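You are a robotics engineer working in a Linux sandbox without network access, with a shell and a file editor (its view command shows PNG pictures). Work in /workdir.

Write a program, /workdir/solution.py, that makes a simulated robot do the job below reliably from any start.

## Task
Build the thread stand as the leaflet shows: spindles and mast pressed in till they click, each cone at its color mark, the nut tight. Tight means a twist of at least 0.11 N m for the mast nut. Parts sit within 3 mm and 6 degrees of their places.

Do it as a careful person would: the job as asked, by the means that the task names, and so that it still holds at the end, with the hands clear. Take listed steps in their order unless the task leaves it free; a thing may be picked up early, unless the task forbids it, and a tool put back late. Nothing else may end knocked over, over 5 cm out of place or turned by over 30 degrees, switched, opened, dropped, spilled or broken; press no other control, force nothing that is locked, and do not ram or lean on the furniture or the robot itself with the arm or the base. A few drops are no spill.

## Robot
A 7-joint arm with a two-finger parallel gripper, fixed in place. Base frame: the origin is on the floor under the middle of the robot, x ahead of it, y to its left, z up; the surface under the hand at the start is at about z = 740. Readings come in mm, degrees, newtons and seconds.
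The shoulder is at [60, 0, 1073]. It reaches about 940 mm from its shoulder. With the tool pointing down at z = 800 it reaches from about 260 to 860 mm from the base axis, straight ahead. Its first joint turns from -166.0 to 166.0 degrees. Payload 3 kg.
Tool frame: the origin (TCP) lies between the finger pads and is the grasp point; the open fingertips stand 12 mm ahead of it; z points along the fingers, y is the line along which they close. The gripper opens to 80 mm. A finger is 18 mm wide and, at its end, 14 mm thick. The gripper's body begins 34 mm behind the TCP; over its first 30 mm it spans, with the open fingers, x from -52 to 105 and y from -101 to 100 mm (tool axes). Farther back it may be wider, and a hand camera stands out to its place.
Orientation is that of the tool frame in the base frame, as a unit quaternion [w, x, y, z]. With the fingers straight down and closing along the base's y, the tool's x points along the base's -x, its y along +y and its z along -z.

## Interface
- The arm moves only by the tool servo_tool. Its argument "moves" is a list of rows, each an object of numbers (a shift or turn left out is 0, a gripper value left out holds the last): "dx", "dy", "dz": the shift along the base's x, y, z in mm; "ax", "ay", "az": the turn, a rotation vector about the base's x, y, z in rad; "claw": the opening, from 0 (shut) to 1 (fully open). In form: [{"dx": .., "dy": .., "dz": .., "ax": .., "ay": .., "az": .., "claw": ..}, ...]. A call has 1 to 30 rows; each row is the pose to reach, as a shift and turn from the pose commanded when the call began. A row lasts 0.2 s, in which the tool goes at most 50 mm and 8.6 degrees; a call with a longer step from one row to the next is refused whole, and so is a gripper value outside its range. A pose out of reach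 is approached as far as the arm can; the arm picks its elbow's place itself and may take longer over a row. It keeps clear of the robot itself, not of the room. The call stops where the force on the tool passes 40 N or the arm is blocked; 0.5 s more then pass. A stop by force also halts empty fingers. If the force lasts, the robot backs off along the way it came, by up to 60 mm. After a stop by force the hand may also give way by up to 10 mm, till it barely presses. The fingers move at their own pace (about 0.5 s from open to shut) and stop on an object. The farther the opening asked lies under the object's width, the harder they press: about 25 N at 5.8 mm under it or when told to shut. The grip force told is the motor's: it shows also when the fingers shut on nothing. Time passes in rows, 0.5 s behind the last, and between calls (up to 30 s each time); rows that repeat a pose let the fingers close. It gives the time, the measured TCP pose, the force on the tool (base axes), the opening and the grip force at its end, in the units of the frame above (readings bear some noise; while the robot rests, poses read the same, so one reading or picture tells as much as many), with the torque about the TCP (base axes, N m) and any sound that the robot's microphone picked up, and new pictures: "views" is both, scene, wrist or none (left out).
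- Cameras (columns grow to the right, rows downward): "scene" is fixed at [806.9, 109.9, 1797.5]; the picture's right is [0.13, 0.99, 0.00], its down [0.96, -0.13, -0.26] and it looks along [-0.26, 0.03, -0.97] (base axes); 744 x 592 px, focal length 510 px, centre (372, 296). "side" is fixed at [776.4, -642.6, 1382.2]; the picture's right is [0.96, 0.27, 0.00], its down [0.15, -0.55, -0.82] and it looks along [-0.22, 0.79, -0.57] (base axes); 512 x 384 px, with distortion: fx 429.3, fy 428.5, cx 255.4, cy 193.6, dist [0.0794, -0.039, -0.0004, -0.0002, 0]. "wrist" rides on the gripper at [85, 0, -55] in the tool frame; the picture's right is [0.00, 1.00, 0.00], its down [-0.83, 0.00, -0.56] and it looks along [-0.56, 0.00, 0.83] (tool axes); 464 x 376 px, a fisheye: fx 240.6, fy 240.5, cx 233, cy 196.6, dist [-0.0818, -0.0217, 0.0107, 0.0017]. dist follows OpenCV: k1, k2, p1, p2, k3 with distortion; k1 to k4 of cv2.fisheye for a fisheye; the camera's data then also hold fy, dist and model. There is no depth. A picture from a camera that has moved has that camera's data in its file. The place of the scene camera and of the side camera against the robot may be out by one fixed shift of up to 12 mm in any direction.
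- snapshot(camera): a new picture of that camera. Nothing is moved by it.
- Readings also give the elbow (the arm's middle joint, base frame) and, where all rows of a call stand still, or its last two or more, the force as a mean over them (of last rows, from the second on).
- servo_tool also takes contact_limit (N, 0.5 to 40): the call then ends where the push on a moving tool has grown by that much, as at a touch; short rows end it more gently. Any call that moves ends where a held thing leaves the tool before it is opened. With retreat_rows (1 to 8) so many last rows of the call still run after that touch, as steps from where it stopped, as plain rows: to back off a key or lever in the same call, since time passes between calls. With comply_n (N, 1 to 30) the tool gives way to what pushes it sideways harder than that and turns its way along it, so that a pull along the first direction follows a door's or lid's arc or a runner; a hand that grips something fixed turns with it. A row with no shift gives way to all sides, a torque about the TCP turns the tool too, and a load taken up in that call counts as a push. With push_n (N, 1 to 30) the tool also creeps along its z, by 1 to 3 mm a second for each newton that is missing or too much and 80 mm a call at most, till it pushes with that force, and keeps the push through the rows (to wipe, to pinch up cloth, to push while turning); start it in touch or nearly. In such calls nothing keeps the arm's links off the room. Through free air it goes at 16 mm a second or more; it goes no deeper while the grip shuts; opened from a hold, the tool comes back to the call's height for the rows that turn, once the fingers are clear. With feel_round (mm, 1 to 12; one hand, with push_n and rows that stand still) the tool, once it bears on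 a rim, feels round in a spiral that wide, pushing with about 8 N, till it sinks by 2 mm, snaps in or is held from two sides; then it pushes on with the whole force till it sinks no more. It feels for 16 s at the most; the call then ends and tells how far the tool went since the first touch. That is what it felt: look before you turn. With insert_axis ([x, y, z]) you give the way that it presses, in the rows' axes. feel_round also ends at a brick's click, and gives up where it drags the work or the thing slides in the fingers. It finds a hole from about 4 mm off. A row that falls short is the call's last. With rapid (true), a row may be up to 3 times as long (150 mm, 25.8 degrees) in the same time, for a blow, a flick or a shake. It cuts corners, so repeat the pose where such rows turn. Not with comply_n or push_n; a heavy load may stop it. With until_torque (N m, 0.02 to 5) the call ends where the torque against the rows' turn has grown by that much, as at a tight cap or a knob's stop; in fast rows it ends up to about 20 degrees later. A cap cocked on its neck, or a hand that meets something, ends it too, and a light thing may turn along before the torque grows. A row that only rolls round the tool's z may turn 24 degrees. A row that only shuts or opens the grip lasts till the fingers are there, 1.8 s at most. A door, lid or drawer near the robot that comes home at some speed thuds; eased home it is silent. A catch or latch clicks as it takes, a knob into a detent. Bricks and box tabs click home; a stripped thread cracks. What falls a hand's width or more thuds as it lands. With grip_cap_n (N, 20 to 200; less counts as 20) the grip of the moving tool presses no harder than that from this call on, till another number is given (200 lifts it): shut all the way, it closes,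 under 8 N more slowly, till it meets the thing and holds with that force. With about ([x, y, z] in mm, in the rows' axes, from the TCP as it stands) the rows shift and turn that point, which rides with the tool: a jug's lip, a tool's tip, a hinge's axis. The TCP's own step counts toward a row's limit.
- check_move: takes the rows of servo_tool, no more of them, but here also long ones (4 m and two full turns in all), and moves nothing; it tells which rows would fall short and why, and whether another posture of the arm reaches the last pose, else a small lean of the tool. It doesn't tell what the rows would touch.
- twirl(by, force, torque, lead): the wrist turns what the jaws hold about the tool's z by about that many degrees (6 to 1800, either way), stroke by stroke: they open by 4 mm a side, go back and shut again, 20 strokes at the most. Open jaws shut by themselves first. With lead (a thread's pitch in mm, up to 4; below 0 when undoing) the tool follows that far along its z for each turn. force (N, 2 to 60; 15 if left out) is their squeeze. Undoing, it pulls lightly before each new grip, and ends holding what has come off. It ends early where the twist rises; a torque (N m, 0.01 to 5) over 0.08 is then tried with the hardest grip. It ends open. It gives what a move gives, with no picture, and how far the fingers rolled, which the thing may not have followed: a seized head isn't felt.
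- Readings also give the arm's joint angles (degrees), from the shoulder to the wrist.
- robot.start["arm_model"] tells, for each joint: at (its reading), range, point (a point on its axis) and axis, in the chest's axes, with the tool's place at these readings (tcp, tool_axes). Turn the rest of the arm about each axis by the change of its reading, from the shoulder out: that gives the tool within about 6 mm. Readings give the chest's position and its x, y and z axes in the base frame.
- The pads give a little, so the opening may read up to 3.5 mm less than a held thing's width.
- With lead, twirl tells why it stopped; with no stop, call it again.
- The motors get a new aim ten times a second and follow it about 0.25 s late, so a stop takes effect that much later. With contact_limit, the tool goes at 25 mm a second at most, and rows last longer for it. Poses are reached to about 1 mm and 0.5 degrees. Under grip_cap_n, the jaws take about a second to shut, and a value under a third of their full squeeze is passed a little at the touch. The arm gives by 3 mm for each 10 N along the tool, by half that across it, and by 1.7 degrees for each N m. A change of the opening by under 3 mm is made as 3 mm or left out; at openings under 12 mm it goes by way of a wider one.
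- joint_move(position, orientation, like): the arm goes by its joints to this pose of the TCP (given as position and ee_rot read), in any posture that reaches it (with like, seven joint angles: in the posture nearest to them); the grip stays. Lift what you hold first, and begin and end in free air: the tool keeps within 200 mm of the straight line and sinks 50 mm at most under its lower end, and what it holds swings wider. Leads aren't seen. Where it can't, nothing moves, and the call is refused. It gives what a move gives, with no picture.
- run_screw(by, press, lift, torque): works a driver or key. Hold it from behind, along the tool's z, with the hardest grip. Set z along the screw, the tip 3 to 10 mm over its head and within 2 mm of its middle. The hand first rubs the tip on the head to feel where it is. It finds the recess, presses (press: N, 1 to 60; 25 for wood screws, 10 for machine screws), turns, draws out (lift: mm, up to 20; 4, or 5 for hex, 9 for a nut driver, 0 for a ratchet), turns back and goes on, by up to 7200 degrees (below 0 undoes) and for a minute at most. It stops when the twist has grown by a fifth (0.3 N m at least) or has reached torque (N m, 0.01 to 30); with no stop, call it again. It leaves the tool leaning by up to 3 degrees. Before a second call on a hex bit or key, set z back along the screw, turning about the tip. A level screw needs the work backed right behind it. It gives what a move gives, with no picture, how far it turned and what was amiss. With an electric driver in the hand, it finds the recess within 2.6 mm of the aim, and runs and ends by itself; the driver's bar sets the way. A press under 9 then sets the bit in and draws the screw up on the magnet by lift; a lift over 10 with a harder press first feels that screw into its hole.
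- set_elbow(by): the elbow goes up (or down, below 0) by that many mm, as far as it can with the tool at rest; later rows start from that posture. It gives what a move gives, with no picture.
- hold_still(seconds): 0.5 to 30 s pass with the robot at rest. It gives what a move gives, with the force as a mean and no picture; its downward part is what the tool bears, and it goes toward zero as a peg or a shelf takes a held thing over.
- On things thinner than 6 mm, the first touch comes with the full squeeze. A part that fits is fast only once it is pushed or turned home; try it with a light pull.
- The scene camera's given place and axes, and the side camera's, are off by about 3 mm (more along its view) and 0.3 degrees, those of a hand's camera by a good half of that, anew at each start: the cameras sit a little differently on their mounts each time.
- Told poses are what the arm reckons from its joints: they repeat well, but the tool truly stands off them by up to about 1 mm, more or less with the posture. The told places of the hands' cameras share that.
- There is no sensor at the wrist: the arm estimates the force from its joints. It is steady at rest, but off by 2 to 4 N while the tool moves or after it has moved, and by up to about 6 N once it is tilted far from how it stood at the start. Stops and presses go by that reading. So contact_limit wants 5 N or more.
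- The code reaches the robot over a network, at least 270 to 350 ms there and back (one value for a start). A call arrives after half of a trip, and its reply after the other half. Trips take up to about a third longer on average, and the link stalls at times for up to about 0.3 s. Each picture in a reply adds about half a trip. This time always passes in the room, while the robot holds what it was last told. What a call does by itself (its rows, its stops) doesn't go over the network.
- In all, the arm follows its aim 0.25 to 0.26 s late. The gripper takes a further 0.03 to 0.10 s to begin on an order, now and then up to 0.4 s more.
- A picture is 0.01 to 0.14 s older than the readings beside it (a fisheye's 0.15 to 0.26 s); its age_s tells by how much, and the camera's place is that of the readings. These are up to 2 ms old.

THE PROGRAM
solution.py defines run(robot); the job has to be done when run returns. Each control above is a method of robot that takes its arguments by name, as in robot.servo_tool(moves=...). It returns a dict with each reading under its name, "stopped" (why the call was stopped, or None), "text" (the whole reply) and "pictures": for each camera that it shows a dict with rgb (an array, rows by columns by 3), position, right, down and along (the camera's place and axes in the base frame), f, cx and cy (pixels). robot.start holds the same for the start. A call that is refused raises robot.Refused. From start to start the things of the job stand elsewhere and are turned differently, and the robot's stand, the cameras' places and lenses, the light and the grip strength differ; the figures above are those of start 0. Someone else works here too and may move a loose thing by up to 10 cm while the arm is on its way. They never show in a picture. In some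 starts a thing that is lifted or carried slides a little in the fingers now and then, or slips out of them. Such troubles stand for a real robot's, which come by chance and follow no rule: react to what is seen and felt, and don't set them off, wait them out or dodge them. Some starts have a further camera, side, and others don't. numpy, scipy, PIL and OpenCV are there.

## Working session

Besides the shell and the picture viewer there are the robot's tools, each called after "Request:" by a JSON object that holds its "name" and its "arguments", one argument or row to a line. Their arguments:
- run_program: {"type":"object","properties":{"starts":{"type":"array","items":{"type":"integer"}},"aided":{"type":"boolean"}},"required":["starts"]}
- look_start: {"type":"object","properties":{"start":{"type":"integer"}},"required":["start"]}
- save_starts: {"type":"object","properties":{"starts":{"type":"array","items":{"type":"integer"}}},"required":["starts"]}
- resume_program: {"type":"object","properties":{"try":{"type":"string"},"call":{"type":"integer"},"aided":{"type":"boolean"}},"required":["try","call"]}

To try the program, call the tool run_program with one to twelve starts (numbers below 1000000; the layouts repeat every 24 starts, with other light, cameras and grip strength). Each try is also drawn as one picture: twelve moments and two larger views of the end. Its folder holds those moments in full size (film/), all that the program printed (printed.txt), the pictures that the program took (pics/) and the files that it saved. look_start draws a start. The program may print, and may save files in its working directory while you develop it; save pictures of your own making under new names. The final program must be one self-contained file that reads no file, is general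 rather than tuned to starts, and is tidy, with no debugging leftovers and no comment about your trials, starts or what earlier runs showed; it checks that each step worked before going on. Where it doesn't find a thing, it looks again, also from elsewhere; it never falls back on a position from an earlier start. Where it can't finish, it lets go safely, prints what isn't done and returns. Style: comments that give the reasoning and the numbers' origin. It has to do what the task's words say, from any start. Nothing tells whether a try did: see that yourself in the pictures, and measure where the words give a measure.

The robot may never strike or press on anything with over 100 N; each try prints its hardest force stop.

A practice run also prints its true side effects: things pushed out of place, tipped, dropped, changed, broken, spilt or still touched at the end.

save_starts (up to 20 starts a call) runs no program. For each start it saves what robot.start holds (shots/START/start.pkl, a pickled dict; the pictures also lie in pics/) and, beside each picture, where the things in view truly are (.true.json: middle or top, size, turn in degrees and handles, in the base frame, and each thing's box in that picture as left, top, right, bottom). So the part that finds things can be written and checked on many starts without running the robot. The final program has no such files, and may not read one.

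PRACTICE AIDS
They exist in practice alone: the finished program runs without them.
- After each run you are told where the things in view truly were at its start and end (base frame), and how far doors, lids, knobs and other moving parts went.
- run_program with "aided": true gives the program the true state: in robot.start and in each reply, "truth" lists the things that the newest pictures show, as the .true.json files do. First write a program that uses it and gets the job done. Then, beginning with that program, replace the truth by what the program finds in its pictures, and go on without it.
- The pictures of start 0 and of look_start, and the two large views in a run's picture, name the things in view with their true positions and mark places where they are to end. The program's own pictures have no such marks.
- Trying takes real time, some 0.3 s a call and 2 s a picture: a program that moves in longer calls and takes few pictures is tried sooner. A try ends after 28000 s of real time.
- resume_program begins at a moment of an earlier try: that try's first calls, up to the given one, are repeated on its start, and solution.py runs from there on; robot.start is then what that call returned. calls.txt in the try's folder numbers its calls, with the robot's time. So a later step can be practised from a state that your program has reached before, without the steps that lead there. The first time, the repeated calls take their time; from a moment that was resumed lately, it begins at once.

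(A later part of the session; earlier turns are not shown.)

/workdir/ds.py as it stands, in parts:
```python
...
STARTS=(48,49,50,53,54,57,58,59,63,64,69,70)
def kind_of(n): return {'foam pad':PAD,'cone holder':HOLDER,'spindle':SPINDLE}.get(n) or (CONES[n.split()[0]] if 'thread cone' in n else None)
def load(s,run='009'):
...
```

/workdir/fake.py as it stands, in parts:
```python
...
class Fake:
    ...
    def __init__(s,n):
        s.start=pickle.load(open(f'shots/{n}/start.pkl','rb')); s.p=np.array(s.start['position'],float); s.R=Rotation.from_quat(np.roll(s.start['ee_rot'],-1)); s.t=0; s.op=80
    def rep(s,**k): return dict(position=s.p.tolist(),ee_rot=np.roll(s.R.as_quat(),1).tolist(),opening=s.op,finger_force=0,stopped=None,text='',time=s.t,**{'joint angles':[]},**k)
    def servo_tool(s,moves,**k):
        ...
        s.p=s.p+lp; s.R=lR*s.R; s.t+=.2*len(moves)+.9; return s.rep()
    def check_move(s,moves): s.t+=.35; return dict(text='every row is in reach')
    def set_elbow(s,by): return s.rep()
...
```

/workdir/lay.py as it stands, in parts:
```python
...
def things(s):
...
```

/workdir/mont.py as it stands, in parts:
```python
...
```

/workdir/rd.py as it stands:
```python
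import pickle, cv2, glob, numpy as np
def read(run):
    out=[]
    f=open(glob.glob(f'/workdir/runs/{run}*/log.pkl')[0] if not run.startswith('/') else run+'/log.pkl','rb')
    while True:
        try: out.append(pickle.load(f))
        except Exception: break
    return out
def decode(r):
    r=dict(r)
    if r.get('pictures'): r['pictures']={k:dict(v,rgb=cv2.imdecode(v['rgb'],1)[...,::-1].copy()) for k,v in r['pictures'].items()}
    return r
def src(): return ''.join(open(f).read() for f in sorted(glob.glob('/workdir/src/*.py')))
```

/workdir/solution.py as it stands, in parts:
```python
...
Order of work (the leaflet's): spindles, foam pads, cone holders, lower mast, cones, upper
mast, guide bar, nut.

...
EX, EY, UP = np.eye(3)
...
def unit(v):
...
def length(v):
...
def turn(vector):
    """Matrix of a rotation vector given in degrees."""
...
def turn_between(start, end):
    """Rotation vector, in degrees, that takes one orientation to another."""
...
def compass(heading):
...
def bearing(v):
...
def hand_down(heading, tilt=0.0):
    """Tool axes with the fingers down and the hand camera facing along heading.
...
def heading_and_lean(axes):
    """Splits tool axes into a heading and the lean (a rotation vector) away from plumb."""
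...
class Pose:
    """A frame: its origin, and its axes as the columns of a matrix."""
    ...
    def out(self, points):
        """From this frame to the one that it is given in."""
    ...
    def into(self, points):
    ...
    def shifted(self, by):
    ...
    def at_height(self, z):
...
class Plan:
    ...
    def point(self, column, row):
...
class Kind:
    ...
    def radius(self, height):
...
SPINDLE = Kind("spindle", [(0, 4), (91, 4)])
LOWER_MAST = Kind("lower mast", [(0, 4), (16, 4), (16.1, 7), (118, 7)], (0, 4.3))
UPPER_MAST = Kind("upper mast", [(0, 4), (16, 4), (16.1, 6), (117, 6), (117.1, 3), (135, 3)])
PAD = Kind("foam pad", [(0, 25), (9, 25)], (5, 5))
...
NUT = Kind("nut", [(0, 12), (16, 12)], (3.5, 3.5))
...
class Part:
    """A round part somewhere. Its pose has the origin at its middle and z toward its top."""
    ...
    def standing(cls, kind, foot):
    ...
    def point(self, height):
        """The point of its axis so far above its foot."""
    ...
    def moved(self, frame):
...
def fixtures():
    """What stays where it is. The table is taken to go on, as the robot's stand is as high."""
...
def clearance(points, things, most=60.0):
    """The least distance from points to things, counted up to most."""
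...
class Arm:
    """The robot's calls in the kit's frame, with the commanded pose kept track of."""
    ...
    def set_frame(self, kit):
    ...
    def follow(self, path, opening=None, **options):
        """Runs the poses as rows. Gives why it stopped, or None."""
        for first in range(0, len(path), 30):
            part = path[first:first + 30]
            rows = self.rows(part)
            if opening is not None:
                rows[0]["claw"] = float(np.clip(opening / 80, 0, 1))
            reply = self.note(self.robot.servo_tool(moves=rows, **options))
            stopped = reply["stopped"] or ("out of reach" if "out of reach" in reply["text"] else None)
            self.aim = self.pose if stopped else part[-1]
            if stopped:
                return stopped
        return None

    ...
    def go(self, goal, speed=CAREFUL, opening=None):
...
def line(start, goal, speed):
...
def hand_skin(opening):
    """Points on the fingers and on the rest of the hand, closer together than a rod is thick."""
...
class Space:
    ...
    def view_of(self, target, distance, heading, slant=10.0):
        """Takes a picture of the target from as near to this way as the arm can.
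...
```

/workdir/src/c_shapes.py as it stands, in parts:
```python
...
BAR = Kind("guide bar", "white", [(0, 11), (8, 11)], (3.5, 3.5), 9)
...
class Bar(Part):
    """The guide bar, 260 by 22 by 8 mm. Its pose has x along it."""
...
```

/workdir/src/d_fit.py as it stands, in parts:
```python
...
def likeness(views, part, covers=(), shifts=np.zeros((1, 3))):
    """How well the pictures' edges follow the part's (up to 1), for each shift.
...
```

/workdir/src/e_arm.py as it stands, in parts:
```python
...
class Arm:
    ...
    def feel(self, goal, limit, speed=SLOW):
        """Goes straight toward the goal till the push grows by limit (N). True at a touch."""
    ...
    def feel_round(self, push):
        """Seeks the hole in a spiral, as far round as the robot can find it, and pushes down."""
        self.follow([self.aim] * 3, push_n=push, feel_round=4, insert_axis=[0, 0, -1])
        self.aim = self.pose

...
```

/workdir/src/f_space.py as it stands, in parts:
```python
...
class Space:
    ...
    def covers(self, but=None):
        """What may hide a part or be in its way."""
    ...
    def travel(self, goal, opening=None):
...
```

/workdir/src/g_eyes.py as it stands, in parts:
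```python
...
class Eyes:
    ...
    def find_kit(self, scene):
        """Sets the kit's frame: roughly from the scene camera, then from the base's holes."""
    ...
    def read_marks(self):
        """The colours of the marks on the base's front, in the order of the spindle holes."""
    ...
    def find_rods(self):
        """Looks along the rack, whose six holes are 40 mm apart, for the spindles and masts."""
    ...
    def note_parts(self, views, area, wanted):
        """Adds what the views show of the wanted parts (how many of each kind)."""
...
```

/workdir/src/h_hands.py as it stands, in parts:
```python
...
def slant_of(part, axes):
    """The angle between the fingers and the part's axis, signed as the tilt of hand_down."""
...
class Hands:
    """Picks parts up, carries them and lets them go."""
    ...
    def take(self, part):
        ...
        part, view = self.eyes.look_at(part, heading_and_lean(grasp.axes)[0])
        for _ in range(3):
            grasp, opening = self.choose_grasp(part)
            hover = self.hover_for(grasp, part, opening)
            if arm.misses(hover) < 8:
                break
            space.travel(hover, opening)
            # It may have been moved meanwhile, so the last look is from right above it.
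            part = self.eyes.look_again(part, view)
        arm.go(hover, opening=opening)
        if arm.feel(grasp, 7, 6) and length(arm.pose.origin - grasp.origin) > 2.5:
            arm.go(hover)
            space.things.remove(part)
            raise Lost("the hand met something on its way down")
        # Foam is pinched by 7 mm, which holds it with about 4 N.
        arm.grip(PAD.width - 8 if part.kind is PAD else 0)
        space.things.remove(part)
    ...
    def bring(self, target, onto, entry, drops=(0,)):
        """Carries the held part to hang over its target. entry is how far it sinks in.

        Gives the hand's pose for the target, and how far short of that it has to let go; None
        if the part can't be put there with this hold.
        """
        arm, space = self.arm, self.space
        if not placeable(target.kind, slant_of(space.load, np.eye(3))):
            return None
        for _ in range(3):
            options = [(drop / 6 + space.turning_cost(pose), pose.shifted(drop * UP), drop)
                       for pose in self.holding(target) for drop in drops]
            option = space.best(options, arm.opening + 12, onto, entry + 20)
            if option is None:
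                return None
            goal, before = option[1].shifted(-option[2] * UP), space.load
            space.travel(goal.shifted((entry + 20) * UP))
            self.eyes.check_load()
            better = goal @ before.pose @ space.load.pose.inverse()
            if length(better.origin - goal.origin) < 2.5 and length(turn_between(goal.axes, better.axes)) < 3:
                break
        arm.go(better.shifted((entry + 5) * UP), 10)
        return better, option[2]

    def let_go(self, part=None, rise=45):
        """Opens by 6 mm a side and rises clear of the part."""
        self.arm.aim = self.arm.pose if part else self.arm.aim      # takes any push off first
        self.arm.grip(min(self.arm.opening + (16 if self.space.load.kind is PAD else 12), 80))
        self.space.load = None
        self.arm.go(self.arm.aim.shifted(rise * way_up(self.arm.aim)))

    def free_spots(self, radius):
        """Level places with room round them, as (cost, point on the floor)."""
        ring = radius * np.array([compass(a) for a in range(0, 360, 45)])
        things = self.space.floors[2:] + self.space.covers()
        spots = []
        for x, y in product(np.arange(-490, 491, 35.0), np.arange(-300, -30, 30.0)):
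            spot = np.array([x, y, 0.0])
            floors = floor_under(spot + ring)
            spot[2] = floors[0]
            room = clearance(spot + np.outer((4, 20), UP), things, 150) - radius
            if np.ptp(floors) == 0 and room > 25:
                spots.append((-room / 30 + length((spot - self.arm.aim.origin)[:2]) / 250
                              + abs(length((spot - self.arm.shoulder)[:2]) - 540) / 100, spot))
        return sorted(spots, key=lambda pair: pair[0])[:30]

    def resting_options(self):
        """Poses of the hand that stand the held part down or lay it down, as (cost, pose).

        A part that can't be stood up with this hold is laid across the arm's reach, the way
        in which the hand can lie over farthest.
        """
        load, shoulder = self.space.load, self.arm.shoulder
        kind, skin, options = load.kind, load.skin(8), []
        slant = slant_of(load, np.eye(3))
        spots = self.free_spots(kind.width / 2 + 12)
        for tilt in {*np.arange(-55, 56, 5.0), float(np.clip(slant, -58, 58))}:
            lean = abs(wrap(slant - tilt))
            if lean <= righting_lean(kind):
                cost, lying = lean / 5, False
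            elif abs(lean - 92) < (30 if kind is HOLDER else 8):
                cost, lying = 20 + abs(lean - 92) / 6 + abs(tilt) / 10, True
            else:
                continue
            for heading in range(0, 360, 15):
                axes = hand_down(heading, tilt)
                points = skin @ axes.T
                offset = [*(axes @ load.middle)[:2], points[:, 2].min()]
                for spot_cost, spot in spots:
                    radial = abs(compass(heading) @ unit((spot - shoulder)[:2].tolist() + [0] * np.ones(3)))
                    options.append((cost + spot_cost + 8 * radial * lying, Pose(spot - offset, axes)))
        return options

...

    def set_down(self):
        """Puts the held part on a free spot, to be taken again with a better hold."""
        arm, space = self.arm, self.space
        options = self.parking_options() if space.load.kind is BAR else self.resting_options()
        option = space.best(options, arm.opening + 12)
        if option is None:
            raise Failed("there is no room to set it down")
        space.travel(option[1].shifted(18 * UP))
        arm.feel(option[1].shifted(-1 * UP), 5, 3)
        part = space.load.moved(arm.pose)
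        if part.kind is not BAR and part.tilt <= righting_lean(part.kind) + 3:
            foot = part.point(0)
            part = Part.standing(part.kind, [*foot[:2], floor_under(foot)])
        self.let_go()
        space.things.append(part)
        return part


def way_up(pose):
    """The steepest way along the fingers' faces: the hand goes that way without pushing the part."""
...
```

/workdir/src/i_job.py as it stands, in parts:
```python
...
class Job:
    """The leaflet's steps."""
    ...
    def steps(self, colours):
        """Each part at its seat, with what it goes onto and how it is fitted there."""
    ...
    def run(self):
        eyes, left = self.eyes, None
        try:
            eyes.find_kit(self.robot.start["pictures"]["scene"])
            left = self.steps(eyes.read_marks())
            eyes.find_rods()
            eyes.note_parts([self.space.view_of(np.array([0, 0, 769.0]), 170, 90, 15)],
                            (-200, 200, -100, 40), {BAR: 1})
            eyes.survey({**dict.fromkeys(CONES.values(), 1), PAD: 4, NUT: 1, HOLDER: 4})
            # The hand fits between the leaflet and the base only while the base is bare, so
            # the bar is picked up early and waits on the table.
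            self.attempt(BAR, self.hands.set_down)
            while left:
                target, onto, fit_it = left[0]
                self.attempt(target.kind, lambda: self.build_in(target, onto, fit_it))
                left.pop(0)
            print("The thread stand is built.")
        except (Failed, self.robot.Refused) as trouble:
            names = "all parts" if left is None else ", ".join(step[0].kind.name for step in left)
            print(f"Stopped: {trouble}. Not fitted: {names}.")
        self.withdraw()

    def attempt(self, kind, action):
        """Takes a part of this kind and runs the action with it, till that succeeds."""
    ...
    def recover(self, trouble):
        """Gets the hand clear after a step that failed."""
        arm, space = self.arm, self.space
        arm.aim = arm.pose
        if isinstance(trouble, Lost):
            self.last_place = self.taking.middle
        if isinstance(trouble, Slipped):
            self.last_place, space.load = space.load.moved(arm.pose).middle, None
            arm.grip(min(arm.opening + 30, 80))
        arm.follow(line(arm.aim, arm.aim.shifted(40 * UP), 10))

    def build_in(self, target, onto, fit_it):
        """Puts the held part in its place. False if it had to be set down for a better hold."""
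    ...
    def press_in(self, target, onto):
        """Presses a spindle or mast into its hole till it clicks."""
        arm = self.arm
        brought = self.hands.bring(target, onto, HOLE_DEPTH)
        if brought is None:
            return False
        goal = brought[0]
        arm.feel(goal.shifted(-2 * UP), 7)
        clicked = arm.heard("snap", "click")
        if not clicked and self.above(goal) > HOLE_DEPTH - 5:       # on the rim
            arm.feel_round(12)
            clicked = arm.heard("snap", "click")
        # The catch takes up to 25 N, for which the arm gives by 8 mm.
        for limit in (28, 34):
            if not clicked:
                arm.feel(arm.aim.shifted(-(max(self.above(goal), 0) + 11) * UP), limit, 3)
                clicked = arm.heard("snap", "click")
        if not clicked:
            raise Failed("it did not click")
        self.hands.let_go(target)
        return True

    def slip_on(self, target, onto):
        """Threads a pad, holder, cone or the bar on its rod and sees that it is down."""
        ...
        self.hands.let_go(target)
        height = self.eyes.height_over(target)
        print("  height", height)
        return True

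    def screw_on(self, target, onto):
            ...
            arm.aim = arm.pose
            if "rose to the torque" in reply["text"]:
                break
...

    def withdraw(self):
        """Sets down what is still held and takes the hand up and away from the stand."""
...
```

```bash
cd /workdir && grep -h "stopped\|commanded" runs/00[4567]*/printed.txt | sed 's/ T \[[^]]*\]//; s/ q \[[^]]*\]//' | cut -c1-400 | head -24; grep -n "lm_over" -B2 -A16 runs/006_start24/printed.txt | sed 's/ T \[[^]]*\]//; s/ q \[[^]]*\]//' | cut -c1-260 | head -5; sed -n 20,40p runs/006_start24/printed.txt | sed 's/ T \[[^]]*\]//; s/ q \[[^]]*\]//' | cut -c1-200
```

```text
go [-112.3 -126.8  825. ] None {'contact_limit': 7} | t 17.3 p [-112.5  -126.64  835.8 ] F [-0.35 -0.92 -0.7 ] op 7.9 24.8 ['heard: snap', "stopped in row 6: the force on the tool changed by as much as was asked; the commanded pose now lies on the row's line, as far along as the tool got"]
go [ -36.5 -126.8  825. ] None {'contact_limit': 7} | t 43.1 p [ -37.41 -127.07  834.8 ] F [-0.85 -2.55 -0.5 ] op 7.9 24.9 ['heard: snap', "stopped in row 7: the force on the tool changed by as much as was asked; the commanded pose now lies on the row's line, as far along as the tool got"]
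still {'push_n': 28, 'feel_round': 4} | t 52.7 p [ -37.41 -127.07  834.7 ] F [-1.2  -0.49  9.41] op 7.9 25.0 ['the tool went since the first touch: [-0.1, 0.0, -0.1]', 'stopped in row 5: it sank and bears again, or is held from two sides; the commanded pose is now the measured one']
go [  39.1 -126.8  825. ] None {'contact_limit': 7} | t 75.0 p [  38.61 -127.14  836.6 ] F [0.07 0.07 2.2 ] op 7.9 25.1 ["stopped in row 7: the force on the tool changed by as much as was asked; the commanded pose now lies on the row's line, as far along as the tool got"]
go [ 115.1 -126.8  825. ] None {'contact_limit': 7} | t 116.2 p [ 114.55 -126.15  851.2 ] F [ 1.56 -0.28  1.5 ] op 7.9 25.4 ["stopped in row 3: the force on the tool changed by as much as was asked; the commanded pose now lies on the row's line, as far along as the tool got"]
still {'push_n': 28, 'feel_round': 4} | t 126.6 p [ 112.71 -126.71  830.6 ] F [ 0.67 -0.64  9.98] op 7.9 25.4 ['the tool went since the first touch: [-2.1, 1.0, -20.4]', 'heard: snap', 'stopped in row 5: it sank and bears again, or is held from two sides; the commanded pose is now the measured one']
grip 44 {} | t 139.7 p [-197.99  -93.48  761.8 ] F [-0.45 -0.22  1.89] op 40.0 13.9 ['stopped in row 3: the held thing left the tool; the commanded pose is now the measured one']
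go [-112.3 -126.8  782. ] None {'contact_limit': 6} | t 149.2 p [-112.29 -126.29  811.9 ] F [-1.91 -0.49  3.3 ] op 45.4 4.2 ["stopped in row 13: the force on the tool changed by as much as was asked; the commanded pose now lies on the row's line, as far along as the tool got"]
go [-112.3 -126.8  800. ] None {'contact_limit': 6} | t 169.0 p [-111.86 -126.57  811.9 ] F [-1.27 -0.42  1.7 ] op 30.1 24.9 ["stopped in row 15: the force on the tool changed by as much as was asked; the commanded pose now lies on the row's line, as far along as the tool got"]
24 go [  0.    -6.75 800.74] None {} | t 11.2 p [  0.    -6.93 800.  ] F [-0.21  0.21  1.2 ] op 0.0 18.5 ['stopped in row 4: the held thing left the tool; the commanded pose is now the measured one']
38 go [-480. -170.  745.] None {'contact_limit': 6} | t 21.7 p [-480.05 -169.78  755.4 ] F [-0.14  0.42  2.9 ] op 0.0 18.6 ["stopped in row 6: the force on the tool changed by as much as was asked; the commanded pose now lies on the row's line, as far along as the tool got"]
90 go [  0.15 -80.8  858.  ] None {'contact_limit': 7} | t 44.4 p [  0.28 -80.89 861.6 ] F [-0.21  1.2   1.6 ] op 14.0 24.8 ["stopped in row 7: the force on the tool changed by as much as was asked; the commanded pose now lies on the row's line, as far along as the tool got"]
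209 go [ -0.71  -3.54 775.  ] None {} | t 83.1 p [  0.78  -4.03 954.4 ] F [0.07 0.35 1.7 ] op 35.8 0.0 ['stops so far: 1, the hardest at 63 N', 'stopped in row 4: the force on the tool passed its limit at 63 N (the readings are from after the stop); the commanded pose is now the measured one']
217 go [  0.04  -3.78 853.95] None {} | t 85.0 p [  2.62  -3.18 949.6 ] F [-0.07 -0.21  0.6 ] op 35.8 0.0 ['stops so far: 2, the hardest at 63 N', 'stopped in row 6: the force on the tool passed its limit at 44 N (the readings are from after the stop); the commanded pose is now the measured one']
227 go [  0.95  -3.36 851.55] None {} | t 86.9 p [  3.96  -2.4  945.3 ] F [0.57 0.85 2.1 ] op 35.8 0.0 ['stops so far: 3, the hardest at 63 N', 'stopped in row 6: the force on the tool passed its limit at 43 N (the readings are from after the stop); the commanded pose is now the measured one']
237 go [  1.63  -2.97 849.4 ] None {} | t 88.7 p [  4.74  -1.34 941.5 ] F [1.13 2.12 0.8 ] op 35.8 0.1 ['stops so far: 4, the hardest at 63 N', 'stopped in row 6: the force on the tool passed its limit at 44 N (the readings are from after the stop); the commanded pose is now the measured one']
247 go [  2.02  -2.44 847.5 ] None {} | t 90.6 p [  4.95  -1.84 938.7 ] F [0.28 0.   0.8 ] op 35.8 0.1 ['stops so far: 5, the hardest at 63 N', 'stopped in row 6: the force on the tool passed its limit at 44 N (the readings are from after the stop); the commanded pose is now the measured one']
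256 go [  2.12  -2.69 846.1 ] None {} | t 92.5 p [  4.95  -1.7  935.2 ] F [-0.49  1.2   0.8 ] op 35.8 0.1 ['stops so far: 6, the hardest at 63 N', 'stopped in row 6: the force on the tool passed its limit at 44 N (the readings are from after the stop); the commanded pose is now the measured one']
266 go [  2.12  -2.62 844.35] None {} | t 94.4 p [  5.59  -2.76 932.8 ] F [-0.07  0.35  2.  ] op 35.8 0.0 ['stops so far: 7, the hardest at 63 N', 'stopped in row 6: the force on the tool passed its limit at 45 N (the readings are from after the stop); the commanded pose is now the measured one']
273 go [ -0.71  -3.54 753.5 ] None {'contact_limit': 6} | t 95.7 p [  5.3   -1.63 933.5 ] F [ 0.21 -0.49  2.7 ] op 35.8 0.1 ['stops so far: 7, the hardest at 63 N', "stopped in row 2: the force on the tool changed by as much as was asked; the commanded pose now lies on the row's line, as far along as the tool got"]
299 go [  0.15 -80.8  975.  ] None {'contact_limit': 6} | t 104.5 p [   0.   -79.9 1001.5] F [ 0.   -0.71  3.4 ] op 0.0 19.6 ['stops so far: 7, the hardest at 63 N', "stopped in row 5: the force on the tool changed by as much as was asked; the commanded pose now lies on the row's line, as far along as the tool got"]
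49 go [-480. -170.  745.] None {'contact_limit': 6} | t 22.5 p [-479.91 -170.2   759.1 ] F [-1.2   0.64  2.2 ] op 22.0 25.7 ["stopped in row 5: the force on the tool changed by as much as was asked; the commanded pose now lies on the row's line, as far along as the tool got"]
99 go [  0.15 -80.8  858.  ] None {'contact_limit': 7} | t 45.5 p [  0.07 -81.11 861.8 ] F [0.57 0.57 1.3 ] op 14.0 25.7 ["stopped in row 7: the force on the tool changed by as much as was asked; the commanded pose now lies on the row's line, as far along as the tool got"]
175 go [  0.15 -80.8  960.  ] None {'contact_limit': 7} | t 69.1 p [  0.49 -80.82 962.2 ] F [-0.78 -0.35  3.1 ] op 11.9 25.8 ["stopped in row 7: the force on the tool changed by as much as was asked; the commanded pose now lies on the row's line, as far along as the tool got"]
58 go [-480. -170.  960.] None {} | t 28.3 p [-480.13 -169.85  960.3 ] F [ 0.42 -0.28 -0.4 ] op 39.9 0.1 []
62 go [-225.  -10.  960.] 28 {} | t 31.1 p [-224.93  -10.11  959.4 ] F [-0.64 -0.07 -0.4 ] op 28.0 0.0 []
65 go [-225.  -10.  856.] None {} | t 33.1 p [-225.5   -10.39  856.3 ] F [ 0.28 -1.56  1.3 ] op 28.0 0.1 []
68 grip 0 {} | t 34.8 p [-225.57  -10.47  856.2 ] F [ 0.44 -1.44  1.12] op 14.0 25.6 []
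72 go [-225.  -10.  890.] None {} | t 36.2 p [-224.86   -9.9   890.6 ] F [0.28 0.   0.  ] op 14.0 25.9 []
76 go [-225.  -10. 1010.] None {} | t 37.8 p [-224.36   -9.97 1009.3 ] F [0.57 0.42 0.7 ] op 14.0 25.9 []
82 go [   0.15  -80.8  1010.  ] None {} | t 40.6 p [  -0.21  -81.11 1010.  ] F [-0.21  0.64  0.9 ] op 14.0 26.3 []
86 go [  0.15 -80.8  884.  ] None {} | t 42.6 p [ -0.35 -79.97 883.9 ] F [0.01 0.56 0.62] op 14.0 26.2 []
99 go [  0.15 -80.8  858.  ] None {'contact_limit': 7} | t 45.5 p [  0.07 -81.11 861.8 ] F [0.57 0.57 1.3 ] op 14.0 25.7 ["stopped in row 7: the force on the tool changed by as much as was asked; the 
109 go [  0.07 -81.11 849.8 ] None {'contact_limit': 28} | t 47.2 p [  0.07 -80.4  860.4 ] F [-3.39 -6.36 23.5 ] op 14.0 25.5 ['heard: snap']
124 grip 30 {} | t 50.6 p [ -0.49 -81.25 860.5 ] F [0.43 0.62 0.71] op 30.1 0.1 []
127 go [   0.15  -80.8  1020.  ] None {} | t 52.4 p [   1.13  -80.61 1009.1 ] F [-0.    0.42 -0.3 ] op 30.1 0.1 []
131 go [-185.  -10.  960.] 28 {} | t 55.2 p [-185.19   -9.69  959.7 ] F [-0.21 -0.92 -0.3 ] op 26.9 0.1 []
134 go [-185.  -10.  856.] None {} | t 57.2 p [-185.05  -10.68  856.7 ] F [0.71 0.42 1.8 ] op 26.9 0.1 []
141 grip 0 {} | t 58.8 p [-184.98  -10.75  856.7 ] F [1.03 0.54 2.01] op 11.9 26.4 []
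148 go [-185.  -10.  890.] None {} | t 60.3 p [-185.54   -9.48  889.8 ] F [ 0.21 -0.07 -1.5 ] op 11.9 26.1 []
152 go [-185.  -10. 1010.] None {} | t 62.1 p [-184.27  -10.18 1009.8 ] F [ 0.21  0.64 -0.7 ] op 11.9 26.1 []
159 go [   0.15  -80.8  1010.  ] None {} | t 64.6 p [   0.71  -81.18 1009.7 ] F [-0.14 -0.28 -0.1 ] op 11.9 26.5 []
162 go [  0.15 -80.8  986.  ] None {} | t 66.1 p [ -0.92 -80.26 986.3 ] F [-0.16  0.4  -0.2 ] op 11.9 26.3 []
175 go [  0.15 -80.8  960.  ] None {'contact_limit': 7} | t 69.1 p [  0.49 -80.82 962.2 ] F [-0.78 -0.35  3.1 ] op 11.9 25.8 ["stopped in row 7: the force on the tool changed by as much as was asked; 
187 go [  0.49 -80.82 950.2 ] None {'contact_limit': 28} | t 70.7 p [  0.99 -79.76 960.9 ] F [-1.77 -3.61 21.5 ] op 11.9 25.7 ['heard: snap']
```

```bash
cd /workdir && df -h . | tail -1 && python3 - <<'E'
p='src/h_hands.py'; s=open(p).read()
s=s.replace('''                    radial = abs(compass(heading) @ unit((spot - shoulder)[:2].tolist() + [0] * np.ones(3)))
''','''                    radial = abs(np.cos(np.radians(heading - bearing(spot - shoulder))))
''')
a=s.index("    def let_go("); b=s.index("    def free_spots")
s=s[:a]+'''    def let_go(self):
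        """Takes any push off, opens by 6 mm a side (more for foam) and rises clear of the part."""
        arm = self.arm
        wider = 16 if self.space.load.kind is PAD else 12
        self.space.load = None
        arm.follow([arm.pose] * 3, arm.opening + wider)
        arm.go(arm.aim.shifted(45 * way_up(arm.aim)))

'''+s[b:]
open(p,'w').write(s)
p='src/i_job.py'; s=open(p).read()
s=s.replace("let_go(target)","let_go()").replace('''        arm.aim = arm.pose
        if isinstance(trouble, Lost)''','''        if isinstance(trouble, Lost)''').replace("arm.follow(line(arm.aim, arm.aim.shifted(40 * UP), 10))","arm.follow(line(arm.aim, arm.pose.shifted(40 * UP), 10))").replace('''        print("  height", height)
''','')
open(p,'w').write(s)
E
cat > dev_wrap.py <<'E'


# ============================================================ development wrapper (not in the final file)
import pickle as _pk, time as _tm, traceback as _tb
np.set_printoptions(precision=1, suppress=True, linewidth=200)
_R = None
def _log(*a):
    _R.txt.write(f'[{_R.n} t{_R.t:.0f}] ' + ' '.join(str(x) for x in a) + '\n'); _R.txt.flush()
class _Rec:
    def __init__(s, robot):
        global _R; _R = s
        s._r = robot; s.start = robot.start; s.Refused = robot.Refused; s.n = 0; s.t0 = _tm.time(); s.t = 0
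        s.f = open('log.pkl', 'wb'); s.txt = open('log.txt', 'w'); s.truth = robot.start.get('truth', [])
        s.save('start', {}, robot.start)
    def save(s, name, kw, r):
        r = dict(r)
        if r.get('pictures'):
            r['pictures'] = {k: dict(v, rgb=cv2.imencode('.jpg', v['rgb'][..., ::-1], [cv2.IMWRITE_JPEG_QUALITY, 97])[1]) for k, v in r['pictures'].items()}
        _pk.dump((name, kw, r), s.f); s.f.flush()
    def __getattr__(s, name):
        def call(**kw):
            try:
                r = getattr(s._r, name)(**kw)
            except s._r.Refused as e:
                s.save(name, kw, dict(refused=str(e))); _log('REFUSED', name, e); raise
            s.n += 1; s.t = r.get('time', s.t); s.truth = r.get('truth', s.truth)
            s.save(name, kw, r)
            extra = [l[:110] for l in r['text'].splitlines() if l.startswith(('heard', 'stopped', 'stops', 'the tool went', 'fingers rolled')) or 'out of reach' in l]
            opts = {k: v for k, v in kw.items() if k not in ('moves', 'camera', 'insert_axis')}
            if name != 'check_move' and (extra or opts):
                _log('   ', name, opts, 'z', round(r['position'][2], 1), 'F', np.array(r['force']), 'op', r['opening'], [e.split(';')[0].replace('the force on the tool changed by as much as was asked', 'touch') for e in extra])
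            return r
        return call
def _d(p):
    return None if p is None else f'{p.kind.name} {p.middle} T{p.tilt:.1f}/{bearing(p.axis):.0f}' + (f' yaw {bearing(p.pose.axes[:,0]):.1f}' if p.kind is BAR else '')
def _plain(p): return (p.kind.name, p.pose.origin, p.pose.axes)
def _true(arm, p):
    key = {'foam pad': 'foam pad', 'cone holder': 'cone holder', 'spindle': 'spindle', 'guide bar': 'guide bar'}.get(p.kind.name, p.kind.name.replace(' cone', ' thread'))
    c = [(arm.kit.into(np.array(t['centre'], float)) - p.middle, t['tilt']) for t in _R.truth if key in t['name']]
    c = [x for x in c if length(x[0]) < 25]
    return 'true-est %s T%s' % min(c, key=lambda x: length(x[0])) if c else ''
def _tag(name, eyes, part):
    a = eyes.arm
    _pk.dump(('tag', dict(name=name, n=_R.n, kit=(a.kit.origin, a.kit.axes), mount=a.mount, white=a.white, tool=(a.pose.origin, a.pose.axes), opening=a.opening,
                          part=part and _plain(part), things=[_plain(t) for t in eyes.space.things]), {}), _R.f)
def _wrap(cls, name, after):
    old = getattr(cls, name)
    def new(self, *a, **k):
        pre = self.space.load if hasattr(self, 'space') else None
        try: r = old(self, *a, **k)
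        except Failed as e:
            _log(name, 'FAILED', type(e).__name__, e, *[_d(x) for x in a if isinstance(x, Part)]); raise
        after(self, r, pre, *a); return r
    setattr(cls, name, new)
_look = Arm.look
def _look2(self, camera='wrist'):
    v = _look(self, camera); _R.view = v
    if hasattr(_R, 'job') and camera == 'wrist':
        sp = _R.job.space; _tag('look', _R.job.eyes, sp.load and sp.load.moved(self.pose))
    return v
Arm.look = _look2
def _sc(self, p): return round(float(likeness([_R.view], p, self.space.covers(p))[0]), 2)
_wrap(Eyes, 'find_kit', lambda s, r, pre, *a: _log('kit', s.arm.kit.origin, round(bearing(s.arm.kit.axes[:, 0]), 1), s.arm.mount.round(2).tolist(), 'shoulder', s.arm.shoulder))
_wrap(Eyes, 'read_marks', lambda s, r, pre: _log('marks', r))
_wrap(Eyes, 'find_rods', lambda s, r, pre: _log('rods', [_d(p) for p in s.space.things]))
_wrap(Eyes, 'note_parts', lambda s, r, pre, v, a, w: _log('noted', [_d(p) for p in s.space.things if p.kind in w]))
_wrap(Eyes, 'look_at', lambda s, r, pre, p, h: _log('look_at', _d(r[0]), 'L', _sc(s, r[0]), 'was', p.middle - r[0].middle, _true(s.arm, r[0])))
_wrap(Eyes, 'look_again', lambda s, r, pre, p, v: _log('look_again', _d(r), 'L', _sc(s, r), 'was', p.middle - r.middle, _true(s.arm, r)))
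def _cl(s, r, pre):
    n = s.space.load; h = n.moved(s.arm.pose)
    _log('check_load', n.kind.name, 'L', _sc(s, pre.moved(s.arm.pose)), '->', _sc(s, h), 'shift', n.point(n.kind.grip) - pre.point(n.kind.grip), 'foot', n.point(0) - pre.point(0), 'turn', turn_between(pre.pose.axes, n.pose.axes), _true(s.arm, h))
_wrap(Eyes, 'check_load', _cl)
_wrap(Eyes, 'height_over', lambda s, r, pre, t: _log('height_over', t.kind.name, r if r is None else round(r, 1), 'L', _sc(s, t), _true(s.arm, t)))
def _hl(p): h, l = heading_and_lean(p.axes); return f'head {h:.0f} lean {length(l):.0f}'
_wrap(Hands, 'take', lambda s, r, pre, p: _log('TOOK', p.kind.name, _hl(s.arm.pose), 'slant', round(slant_of(s.space.load, np.eye(3))), 'op', s.arm.opening, s.arm.squeeze, 'load', s.space.load.point(p.kind.grip)))
_wrap(Hands, 'bring', lambda s, r, pre, t, *a: _log('brought', t.kind.name, r and (_hl(r[0]), 'goal z', round(r[0].origin[2], 1), 'short', r[1], 'off', (s.arm.pose.origin - r[0].origin)[:2])))
_wrap(Hands, 'set_down', lambda s, r, pre: _log('SET DOWN', _d(r), _hl(s.arm.pose)))
_wrap(Job, 'build_in', lambda s, r, pre, t, *a: _log('BUILT' if r else 'not built', t.kind.name, '\n'))
def run(robot):
    robot = _Rec(robot); robot.job = job = Job(robot)
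    try: job.run()
    except Exception:
        _log(_tb.format_exc()); print(_tb.format_exc()[-700:])
    print('calls', robot.n, 'time', round(robot.t), 'real', round(_tm.time() - robot.t0))
E
cat > build.sh <<'E'
#!/bin/bash
# build.sh final | build.sh dev [tail.py]
cd /workdir
if [ "$1" = final ]; then cat src/*.py > solution.py; else cat src/*.py dev_wrap.py $2 > solution.py; fi
python3 -c "import ast;ast.parse(open('/workdir/solution.py').read())" && wc -l solution.py
python3 -m pyflakes solution.py 2>/dev/null
E
./build.sh dev
cat > t2.py <<'E'
# dry run of planning with the fake robot and pictures replaced by a perfect eye
from ds import *
from fake import Fake
import time,sys
s=int(sys.argv[1]); V=load(s); L=read(f'009_start{s}'); k=[k for n,k,r in L if n=='tag'][0]
f=Fake(0); f.start=decode(L[0][2]); f.p=np.array(f.start['position'],float); f.R=Rotation.from_quat(np.roll(f.start['ee_rot'],-1))
j=Job(f); j.arm.set_frame(Pose(*k['kit']).at_height(0)); sp=j.space
T={(t['name'],tuple(t['centre'])):t for v in V if v.name in('survey','marks') for t in v.truth}
for t in T.values():
    kd=kind_of(t['name'])
    if kd and kd is not SPINDLE:
        tl=np.radians(t['tilt']); sp.things.append(Part(kd,t['at'],np.cos(tl)*UP+np.sin(tl)*(EY if t['at'][1]>0 else -EY)))
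sp.things+=[Part.standing(SPINDLE,[x,-10,749]) for x in (-385,-345,-305,-265)]+[Part.standing(LOWER_MAST,[-225,-10,751]),Part.standing(UPPER_MAST,[-185,-10,751]),Bar([0,0,765.]),Part.standing(NUT,[300,-260,749])]
E=j.eyes; E.look_at=lambda p,h:(sp.view_of(p.point(p.kind.grip),130,h,5) and p,None); E.look_again=lambda p,v:p; E.check_load=lambda:None; E.height_over=lambda t:0
f.twirl=lambda **k:dict(f.rep(),text='rose to the torque')
old=f.servo_tool
def servo(moves,**k):
    r=old(moves,**k); r['finger_force']=25; r['text']='heard: snap'
    if moves[0].get('claw')==0: f.op=r['opening']=2*j.taking.kind.radius(j.taking.kind.grip-12)
    return r
f.servo_tool=servo
def hl(p): h,l=heading_and_lean(p.axes); return f'h{h:.0f} l{length(l):.0f}'
ot=Hands.take
def take(s,p): ot(s,p); print('took',p.kind.name,p.middle,round(p.tilt),hl(s.arm.pose),'sl',round(slant_of(sp.load,np.eye(3))),end=' | ')
Hands.take=take
ob=Hands.bring
def bring(s,*a): r=ob(s,*a); print(r and (hl(r[0]),r[1]),f't{f.t:.0f} cpu{time.process_time():.0f}'); return r
Hands.bring=bring
osd=Hands.set_down
def sd(s): r=osd(s); print('set',r.middle,round(r.tilt),hl(s.arm.pose)); return r
Hands.set_down=sd
j.attempt(BAR,j.hands.set_down)
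for t,o,fi in j.steps(('yellow','green','red','blue')): j.attempt(t.kind,lambda:j.build_in(t,o,fi))
j.withdraw()
E
export OMP_NUM_THREADS=1; python3 t2.py 53 2>&1 | tail -40
```

```text
/dev/vda        252G  2.0G   80G   3% /
1814 solution.py
guide bar: the hand can't get at it
guide bar: the hand can't get at it
guide bar: the hand can't get at it
guide bar: the hand can't get at it
guide bar: the hand can't get at it
guide bar: the hand can't get at it
guide bar: the hand can't get at it
guide bar: the hand can't get at it
Traceback (most recent call last):
  File "/workdir/t2.py", line 32, in <module>
    j.attempt(BAR,j.hands.set_down)
    ~~~~~~~~~^^^^^^^^^^^^^^^^^^^^^^
  File "<string>", line 1615, in attempt
ds.Failed: the guide bar could not be fitted
```

```bash
cd /workdir && cat > t3.py <<'E'
from ds import *
bar=Bar([0,0,765.]); fx=fixtures()
for roll in (10,14,17,20,24,-17):
  for back in (2,4,6):
    axes=turn(roll*EX)@hand_down(0); p=Pose(bar.middle-back*axes[:,2],axes)
    f,r=(p.out(x) for x in hand_skin(36)); w=p.origin-np.outer(np.arange(125,260,25),axes[:,2])
    print(roll,back,axes[:,2],'fing floor %.1f bar %.1f | rest base %.1f leaf %.1f bar %.1f| wrist %.1f'%(clearance(f,fx[:3]),clearance(f,[bar]),clearance(r,fx[:3]),clearance(r,fx[3:]),clearance(r,[bar]),clearance(w,fx,90)))
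E
python3 t3.py; sed -n 48,56p runs/006_start24/solution.py; grep -n "def down" -A6 lib0.py
```

```text
10 2 [ 0.   0.2 -1. ] fing floor 0.6 bar 6.5 | rest base 11.7 leaf -14.4 bar 30.3| wrist 90.0
10 4 [ 0.   0.2 -1. ] fing floor 2.6 bar 6.6 | rest base 13.7 leaf -13.1 bar 32.3| wrist 90.0
10 6 [ 0.   0.2 -1. ] fing floor 4.5 bar 6.5 | rest base 15.7 leaf -11.7 bar 34.3| wrist 90.0
14 2 [ 0.   0.2 -1. ] fing floor -1.4 bar 6.4 | rest base 4.3 leaf -7.6 bar 29.6| wrist 90.0
14 4 [ 0.   0.2 -1. ] fing floor 0.5 bar 6.4 | rest base 6.2 leaf -6.2 bar 31.6| wrist 90.0
14 6 [ 0.   0.2 -1. ] fing floor 2.4 bar 6.4 | rest base 8.1 leaf -4.8 bar 33.5| wrist 90.0
17 2 [ 0.   0.3 -1. ] fing floor -2.9 bar 6.4 | rest base -1.4 leaf -2.4 bar 29.0| wrist 90.0
17 4 [ 0.   0.3 -1. ] fing floor -1.0 bar 6.3 | rest base 0.5 leaf -0.9 bar 31.0| wrist 90.0
17 6 [ 0.   0.3 -1. ] fing floor 0.9 bar 6.4 | rest base 2.4 leaf 0.6 bar 33.0| wrist 90.0
20 2 [ 0.   0.3 -0.9] fing floor -4.3 bar 6.5 | rest base -7.1 leaf 2.9 bar 28.5| wrist 90.0
20 4 [ 0.   0.3 -0.9] fing floor -2.5 bar 6.3 | rest base -5.2 leaf 4.5 bar 30.5| wrist 90.0
20 6 [ 0.   0.3 -0.9] fing floor -0.6 bar 6.5 | rest base -3.3 leaf 6.0 bar 32.5| wrist 90.0
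24 2 [ 0.   0.4 -0.9] fing floor -6.2 bar 6.4 | rest base -14.6 leaf 10.1 bar 27.9| wrist 90.0
24 4 [ 0.   0.4 -0.9] fing floor -4.3 bar 6.3 | rest base -12.8 leaf 11.8 bar 29.9| wrist 90.0
24 6 [ 0.   0.4 -0.9] fing floor -2.5 bar 6.4 | rest base -10.9 leaf 13.4 bar 31.9| wrist 90.0
-17 2 [ 0.  -0.3 -1. ] fing floor -2.9 bar 6.4 | rest base 29.6 leaf -29.4 bar 29.0| wrist 70.2
-17 4 [ 0.  -0.3 -1. ] fing floor -1.0 bar 6.3 | rest base 31.5 leaf -29.8 bar 31.0| wrist 70.7
-17 6 [ 0.  -0.3 -1. ] fing floor 0.9 bar 6.4 | rest base 33.4 leaf -29.8 bar 33.0| wrist 71.2
            if name in t['name'] and s.seen.get(tuple(t['centre']))!=t['yaw']: s.seen[tuple(t['centre'])]=t['yaw']; print('   TRUE',t['name'],s.K.T@(np.array(t['centre'])-s.o),t['tilt'],t['yaw'],t['foot_top_z'])
def run(robot):
    a=Arm(robot)
    print(time.time())
    Rb=down(0,0,17); zt=Rb[:,2]; print(zt)
    g=np.array([0,0,765.])-6*zt
    a.go((0,-50,950),Rb,claw=34,hold=1)
    a.go(g-60*zt,hold=1)
    a.go(g,step=6,contact_limit=6); a.snap('bar_pre')
5:def down(head, tilt=0.0, roll=0.0):
6-    h=np.radians(head); f=np.array([np.cos(h),np.sin(h),0]); z=np.array([0,0,-1.]); x=-f; y=np.cross(z,x)
7-    R=np.c_[x,y,z]
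8-    return Rot.from_rotvec(np.radians(roll)*f).as_matrix()@Rot.from_rotvec(-np.radians(tilt)*y).as_matrix()@R
9-T0=time.time()
10-class Arm:
11-    def __init__(s,robot,o=(673,277),yaw=-45):
```

```bash
cd /workdir && cat > tail_x.py <<'E'
def run(robot):
    robot = _Rec(robot); robot.job = j = Job(robot); a=j.arm; sp=j.space; e=j.eyes
    e.find_kit(robot.start["pictures"]["scene"]); e.read_marks(); e.find_rods()
    e.note_parts([sp.view_of(np.array([0, 0, 769.0]), 170, 90, 15)], (-200, 200, -100, 40), {BAR: 1})
    bar=sp.things[-1]
    for roll in (13,15,17,19,21):
        axes=turn(roll*EX)@hand_down(0); p=Pose(bar.middle,axes)
        if roll==13: sp.travel(p.shifted(-50*axes[:,2]),30)
        else: a.go(p.shifted(-30*axes[:,2]))
        t=a.feel(p,5,2); print(roll,t,'back',round((bar.middle-a.pose.origin)@axes[:,2],1),a.pose.origin-bar.middle,a.kit.axes.T@a.reply['force'],a.kit.axes.T@a.reply['torque'])
        a.go(p.shifted(-30*axes[:,2]))
E
./build.sh dev tail_x.py
```

```text
1825 solution.py
```

Request:
{"name": "run_program", "arguments": {
  "starts": [48,53],
  "aided": true
}}

```text
start 48: the program ran to its end; ended at 86 s after 45 calls; force stops 0; side effects: none; picture: runs/010_start48/film.png
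truly, at the start (base frame, mm): foam pad middle [370.0, 483.0, 753.0], turned -49.0 degrees; cone holder middle [379.0, 215.0, 768.0], turned 179.0 degrees; yellow thread cone middle [806.0, -137.0, 802.0], turned -66.0 degrees; foam pad middle [467.0, 351.0, 753.0], turned 126.0 degrees; cone holder middle [283.0, 195.0, 754.0], turned -44.0 degrees; green thread cone middle [800.0, 72.0, 802.0], turned -45.0 degrees; foam pad middle [272.0, 445.0, 753.0], turned -148.0 degrees; cone holder middle [439.0, 132.0, 768.0], turned 9.0 degrees; red thread cone middle [726.0, -2.0, 802.0], turned -45.0 degrees; foam pad middle [339.0, 378.0, 753.0], turned -155.0 degrees; cone holder middle [613.0, 12.0, 768.0], turned -10.0 degrees; blue thread cone middle [923.0, 51.0, 802.0], turned 125.0 degrees; thread guide bar middle [673.0, 277.0, 765.0], turned -45.0 degrees; spindle middle [394.0, 542.0, 794.0], turned -45.0 degrees; spindle middle [422.0, 514.0, 794.0], turned -45.0 degrees; spindle middle [450.0, 486.0, 794.0], turned -45.0 degrees
truly, at the end (base frame, mm): foam pad middle [370.0, 483.0, 753.0], turned -49.0 degrees; cone holder middle [379.0, 215.0, 768.0], turned 179.0 degrees; yellow thread cone middle [806.0, -137.0, 802.0], turned -66.0 degrees; foam pad middle [467.0, 351.0, 753.0], turned 126.0 degrees; cone holder middle [283.0, 195.0, 754.0], turned -44.0 degrees; green thread cone middle [800.0, 72.0, 802.0], turned -45.0 degrees; foam pad middle [272.0, 445.0, 753.0], turned -148.0 degrees; cone holder middle [439.0, 132.0, 768.0], turned 9.0 degrees; red thread cone middle [726.0, -2.0, 802.0], turned -45.0 degrees; foam pad middle [339.0, 378.0, 753.0], turned -155.0 degrees; cone holder middle [613.0, 12.0, 768.0], turned -10.0 degrees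; blue thread cone middle [923.0, 51.0, 802.0], turned 125.0 degrees; thread guide bar middle [673.0, 277.0, 765.0], turned -45.0 degrees; spindle middle [394.0, 542.0, 794.0], turned -45.0 degrees; spindle middle [422.0, 514.0, 794.0], turned -45.0 degrees; spindle middle [450.0, 486.0, 794.0], turned -45.0 degrees
13 True back 7.5 [ 0.4 -0.8  7.5] [-0.7 -2.8 -0.2] [ 0.1 -0.2  0. ]
15 True back 3.3 [-0.3 -1.   3.1] [-0.8 -1.3 -1.7] [-0.1 -0.2 -0.1]
17 True back 4.1 [ 0.4 -0.9  4. ] [-1.3 -1.8 -0.1] [-0.1 -0.2  0. ]
19 True back 5.0 [ 0.3 -1.2  4.9] [-1.8 -2.2 -1.5] [ 0.  -0.1 -0.1]
21 True back 6.2 [-0.3 -2.   5.8] [-2.3 -1.5  1.5] [-0.3 -0.1 -0. ]

start 53: the program ran to its end; ended at 89 s after 45 calls; force stops 0; side effects: none; picture: runs/010_start53/film.png
truly, at the start (base frame, mm): foam pad middle [351.0, 426.0, 753.0], turned 173.0 degrees; cone holder middle [435.0, -27.0, 754.0], turned 145.0 degrees; yellow thread cone middle [823.0, -204.0, 802.0], turned -175.0 degrees; foam pad middle [509.0, 436.0, 751.0], turned -120.0 degrees; cone holder middle [310.0, 140.0, 759.0], turned -33.0 degrees; green thread cone middle [800.0, 1.0, 802.0], turned -45.0 degrees; foam pad middle [295.0, 309.0, 753.0], turned 5.0 degrees; cone holder middle [265.0, 189.0, 759.0], turned 91.0 degrees; red thread cone middle [726.0, -73.0, 802.0], turned -45.0 degrees; foam pad middle [371.0, 189.0, 753.0], turned 97.0 degrees; cone holder middle [578.0, -37.0, 768.0], turned -45.0 degrees; blue thread cone middle [928.0, -68.0, 802.0], turned -177.0 degrees; thread guide bar middle [673.0, 206.0, 765.0], turned -45.0 degrees; spindle middle [394.0, 472.0, 794.0], turned -45.0 degrees; spindle middle [422.0, 443.0, 794.0], turned -45.0 degrees; spindle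 middle [450.0, 415.0, 794.0], turned -45.0 degrees
truly, at the end (base frame, mm): foam pad middle [351.0, 426.0, 753.0], turned 173.0 degrees; cone holder middle [435.0, -27.0, 754.0], turned 145.0 degrees; yellow thread cone middle [823.0, -204.0, 802.0], turned -175.0 degrees; foam pad middle [509.0, 436.0, 751.0], turned -120.0 degrees; cone holder middle [310.0, 140.0, 759.0], turned -33.0 degrees; green thread cone middle [800.0, 1.0, 802.0], turned -45.0 degrees; foam pad middle [295.0, 309.0, 753.0], turned 5.0 degrees; cone holder middle [265.0, 189.0, 759.0], turned 91.0 degrees; red thread cone middle [726.0, -73.0, 802.0], turned -45.0 degrees; foam pad middle [371.0, 189.0, 753.0], turned 97.0 degrees; cone holder middle [578.0, -37.0, 768.0], turned -45.0 degrees; blue thread cone middle [928.0, -68.0, 802.0], turned -177.0 degrees; thread guide bar middle [673.0, 206.0, 765.0], turned -45.0 degrees; spindle middle [394.0, 472.0, 794.0], turned -45.0 degrees; spindle middle [422.0, 443.0, 794.0], turned -45.0 degrees; spindle middle [450.0, 415.0, 794.0], turned -45.0 degrees
13 True back 6.3 [ 0.  -1.4  6.2] [-0.1  1.2  0. ] [-0.2 -0.2  0.1]
15 True back 4.3 [-0.3 -2.   4. ] [-0.7  0.6 -0.5] [-0.1 -0.  -0. ]
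17 True back 4.9 [ 0.2 -1.4  4.7] [-0.   2.1 -1.1] [-0.1 -0.1  0.3]
19 True back 6.0 [-0.1 -2.   5.7] [-0.2  1.6 -0.5] [-0.2 -0.2  0.1]
21 True back 7.9 [ 0.4 -3.7  7.1] [-1.3  0.3 -0.1] [-0.   0.1  0.1]
```

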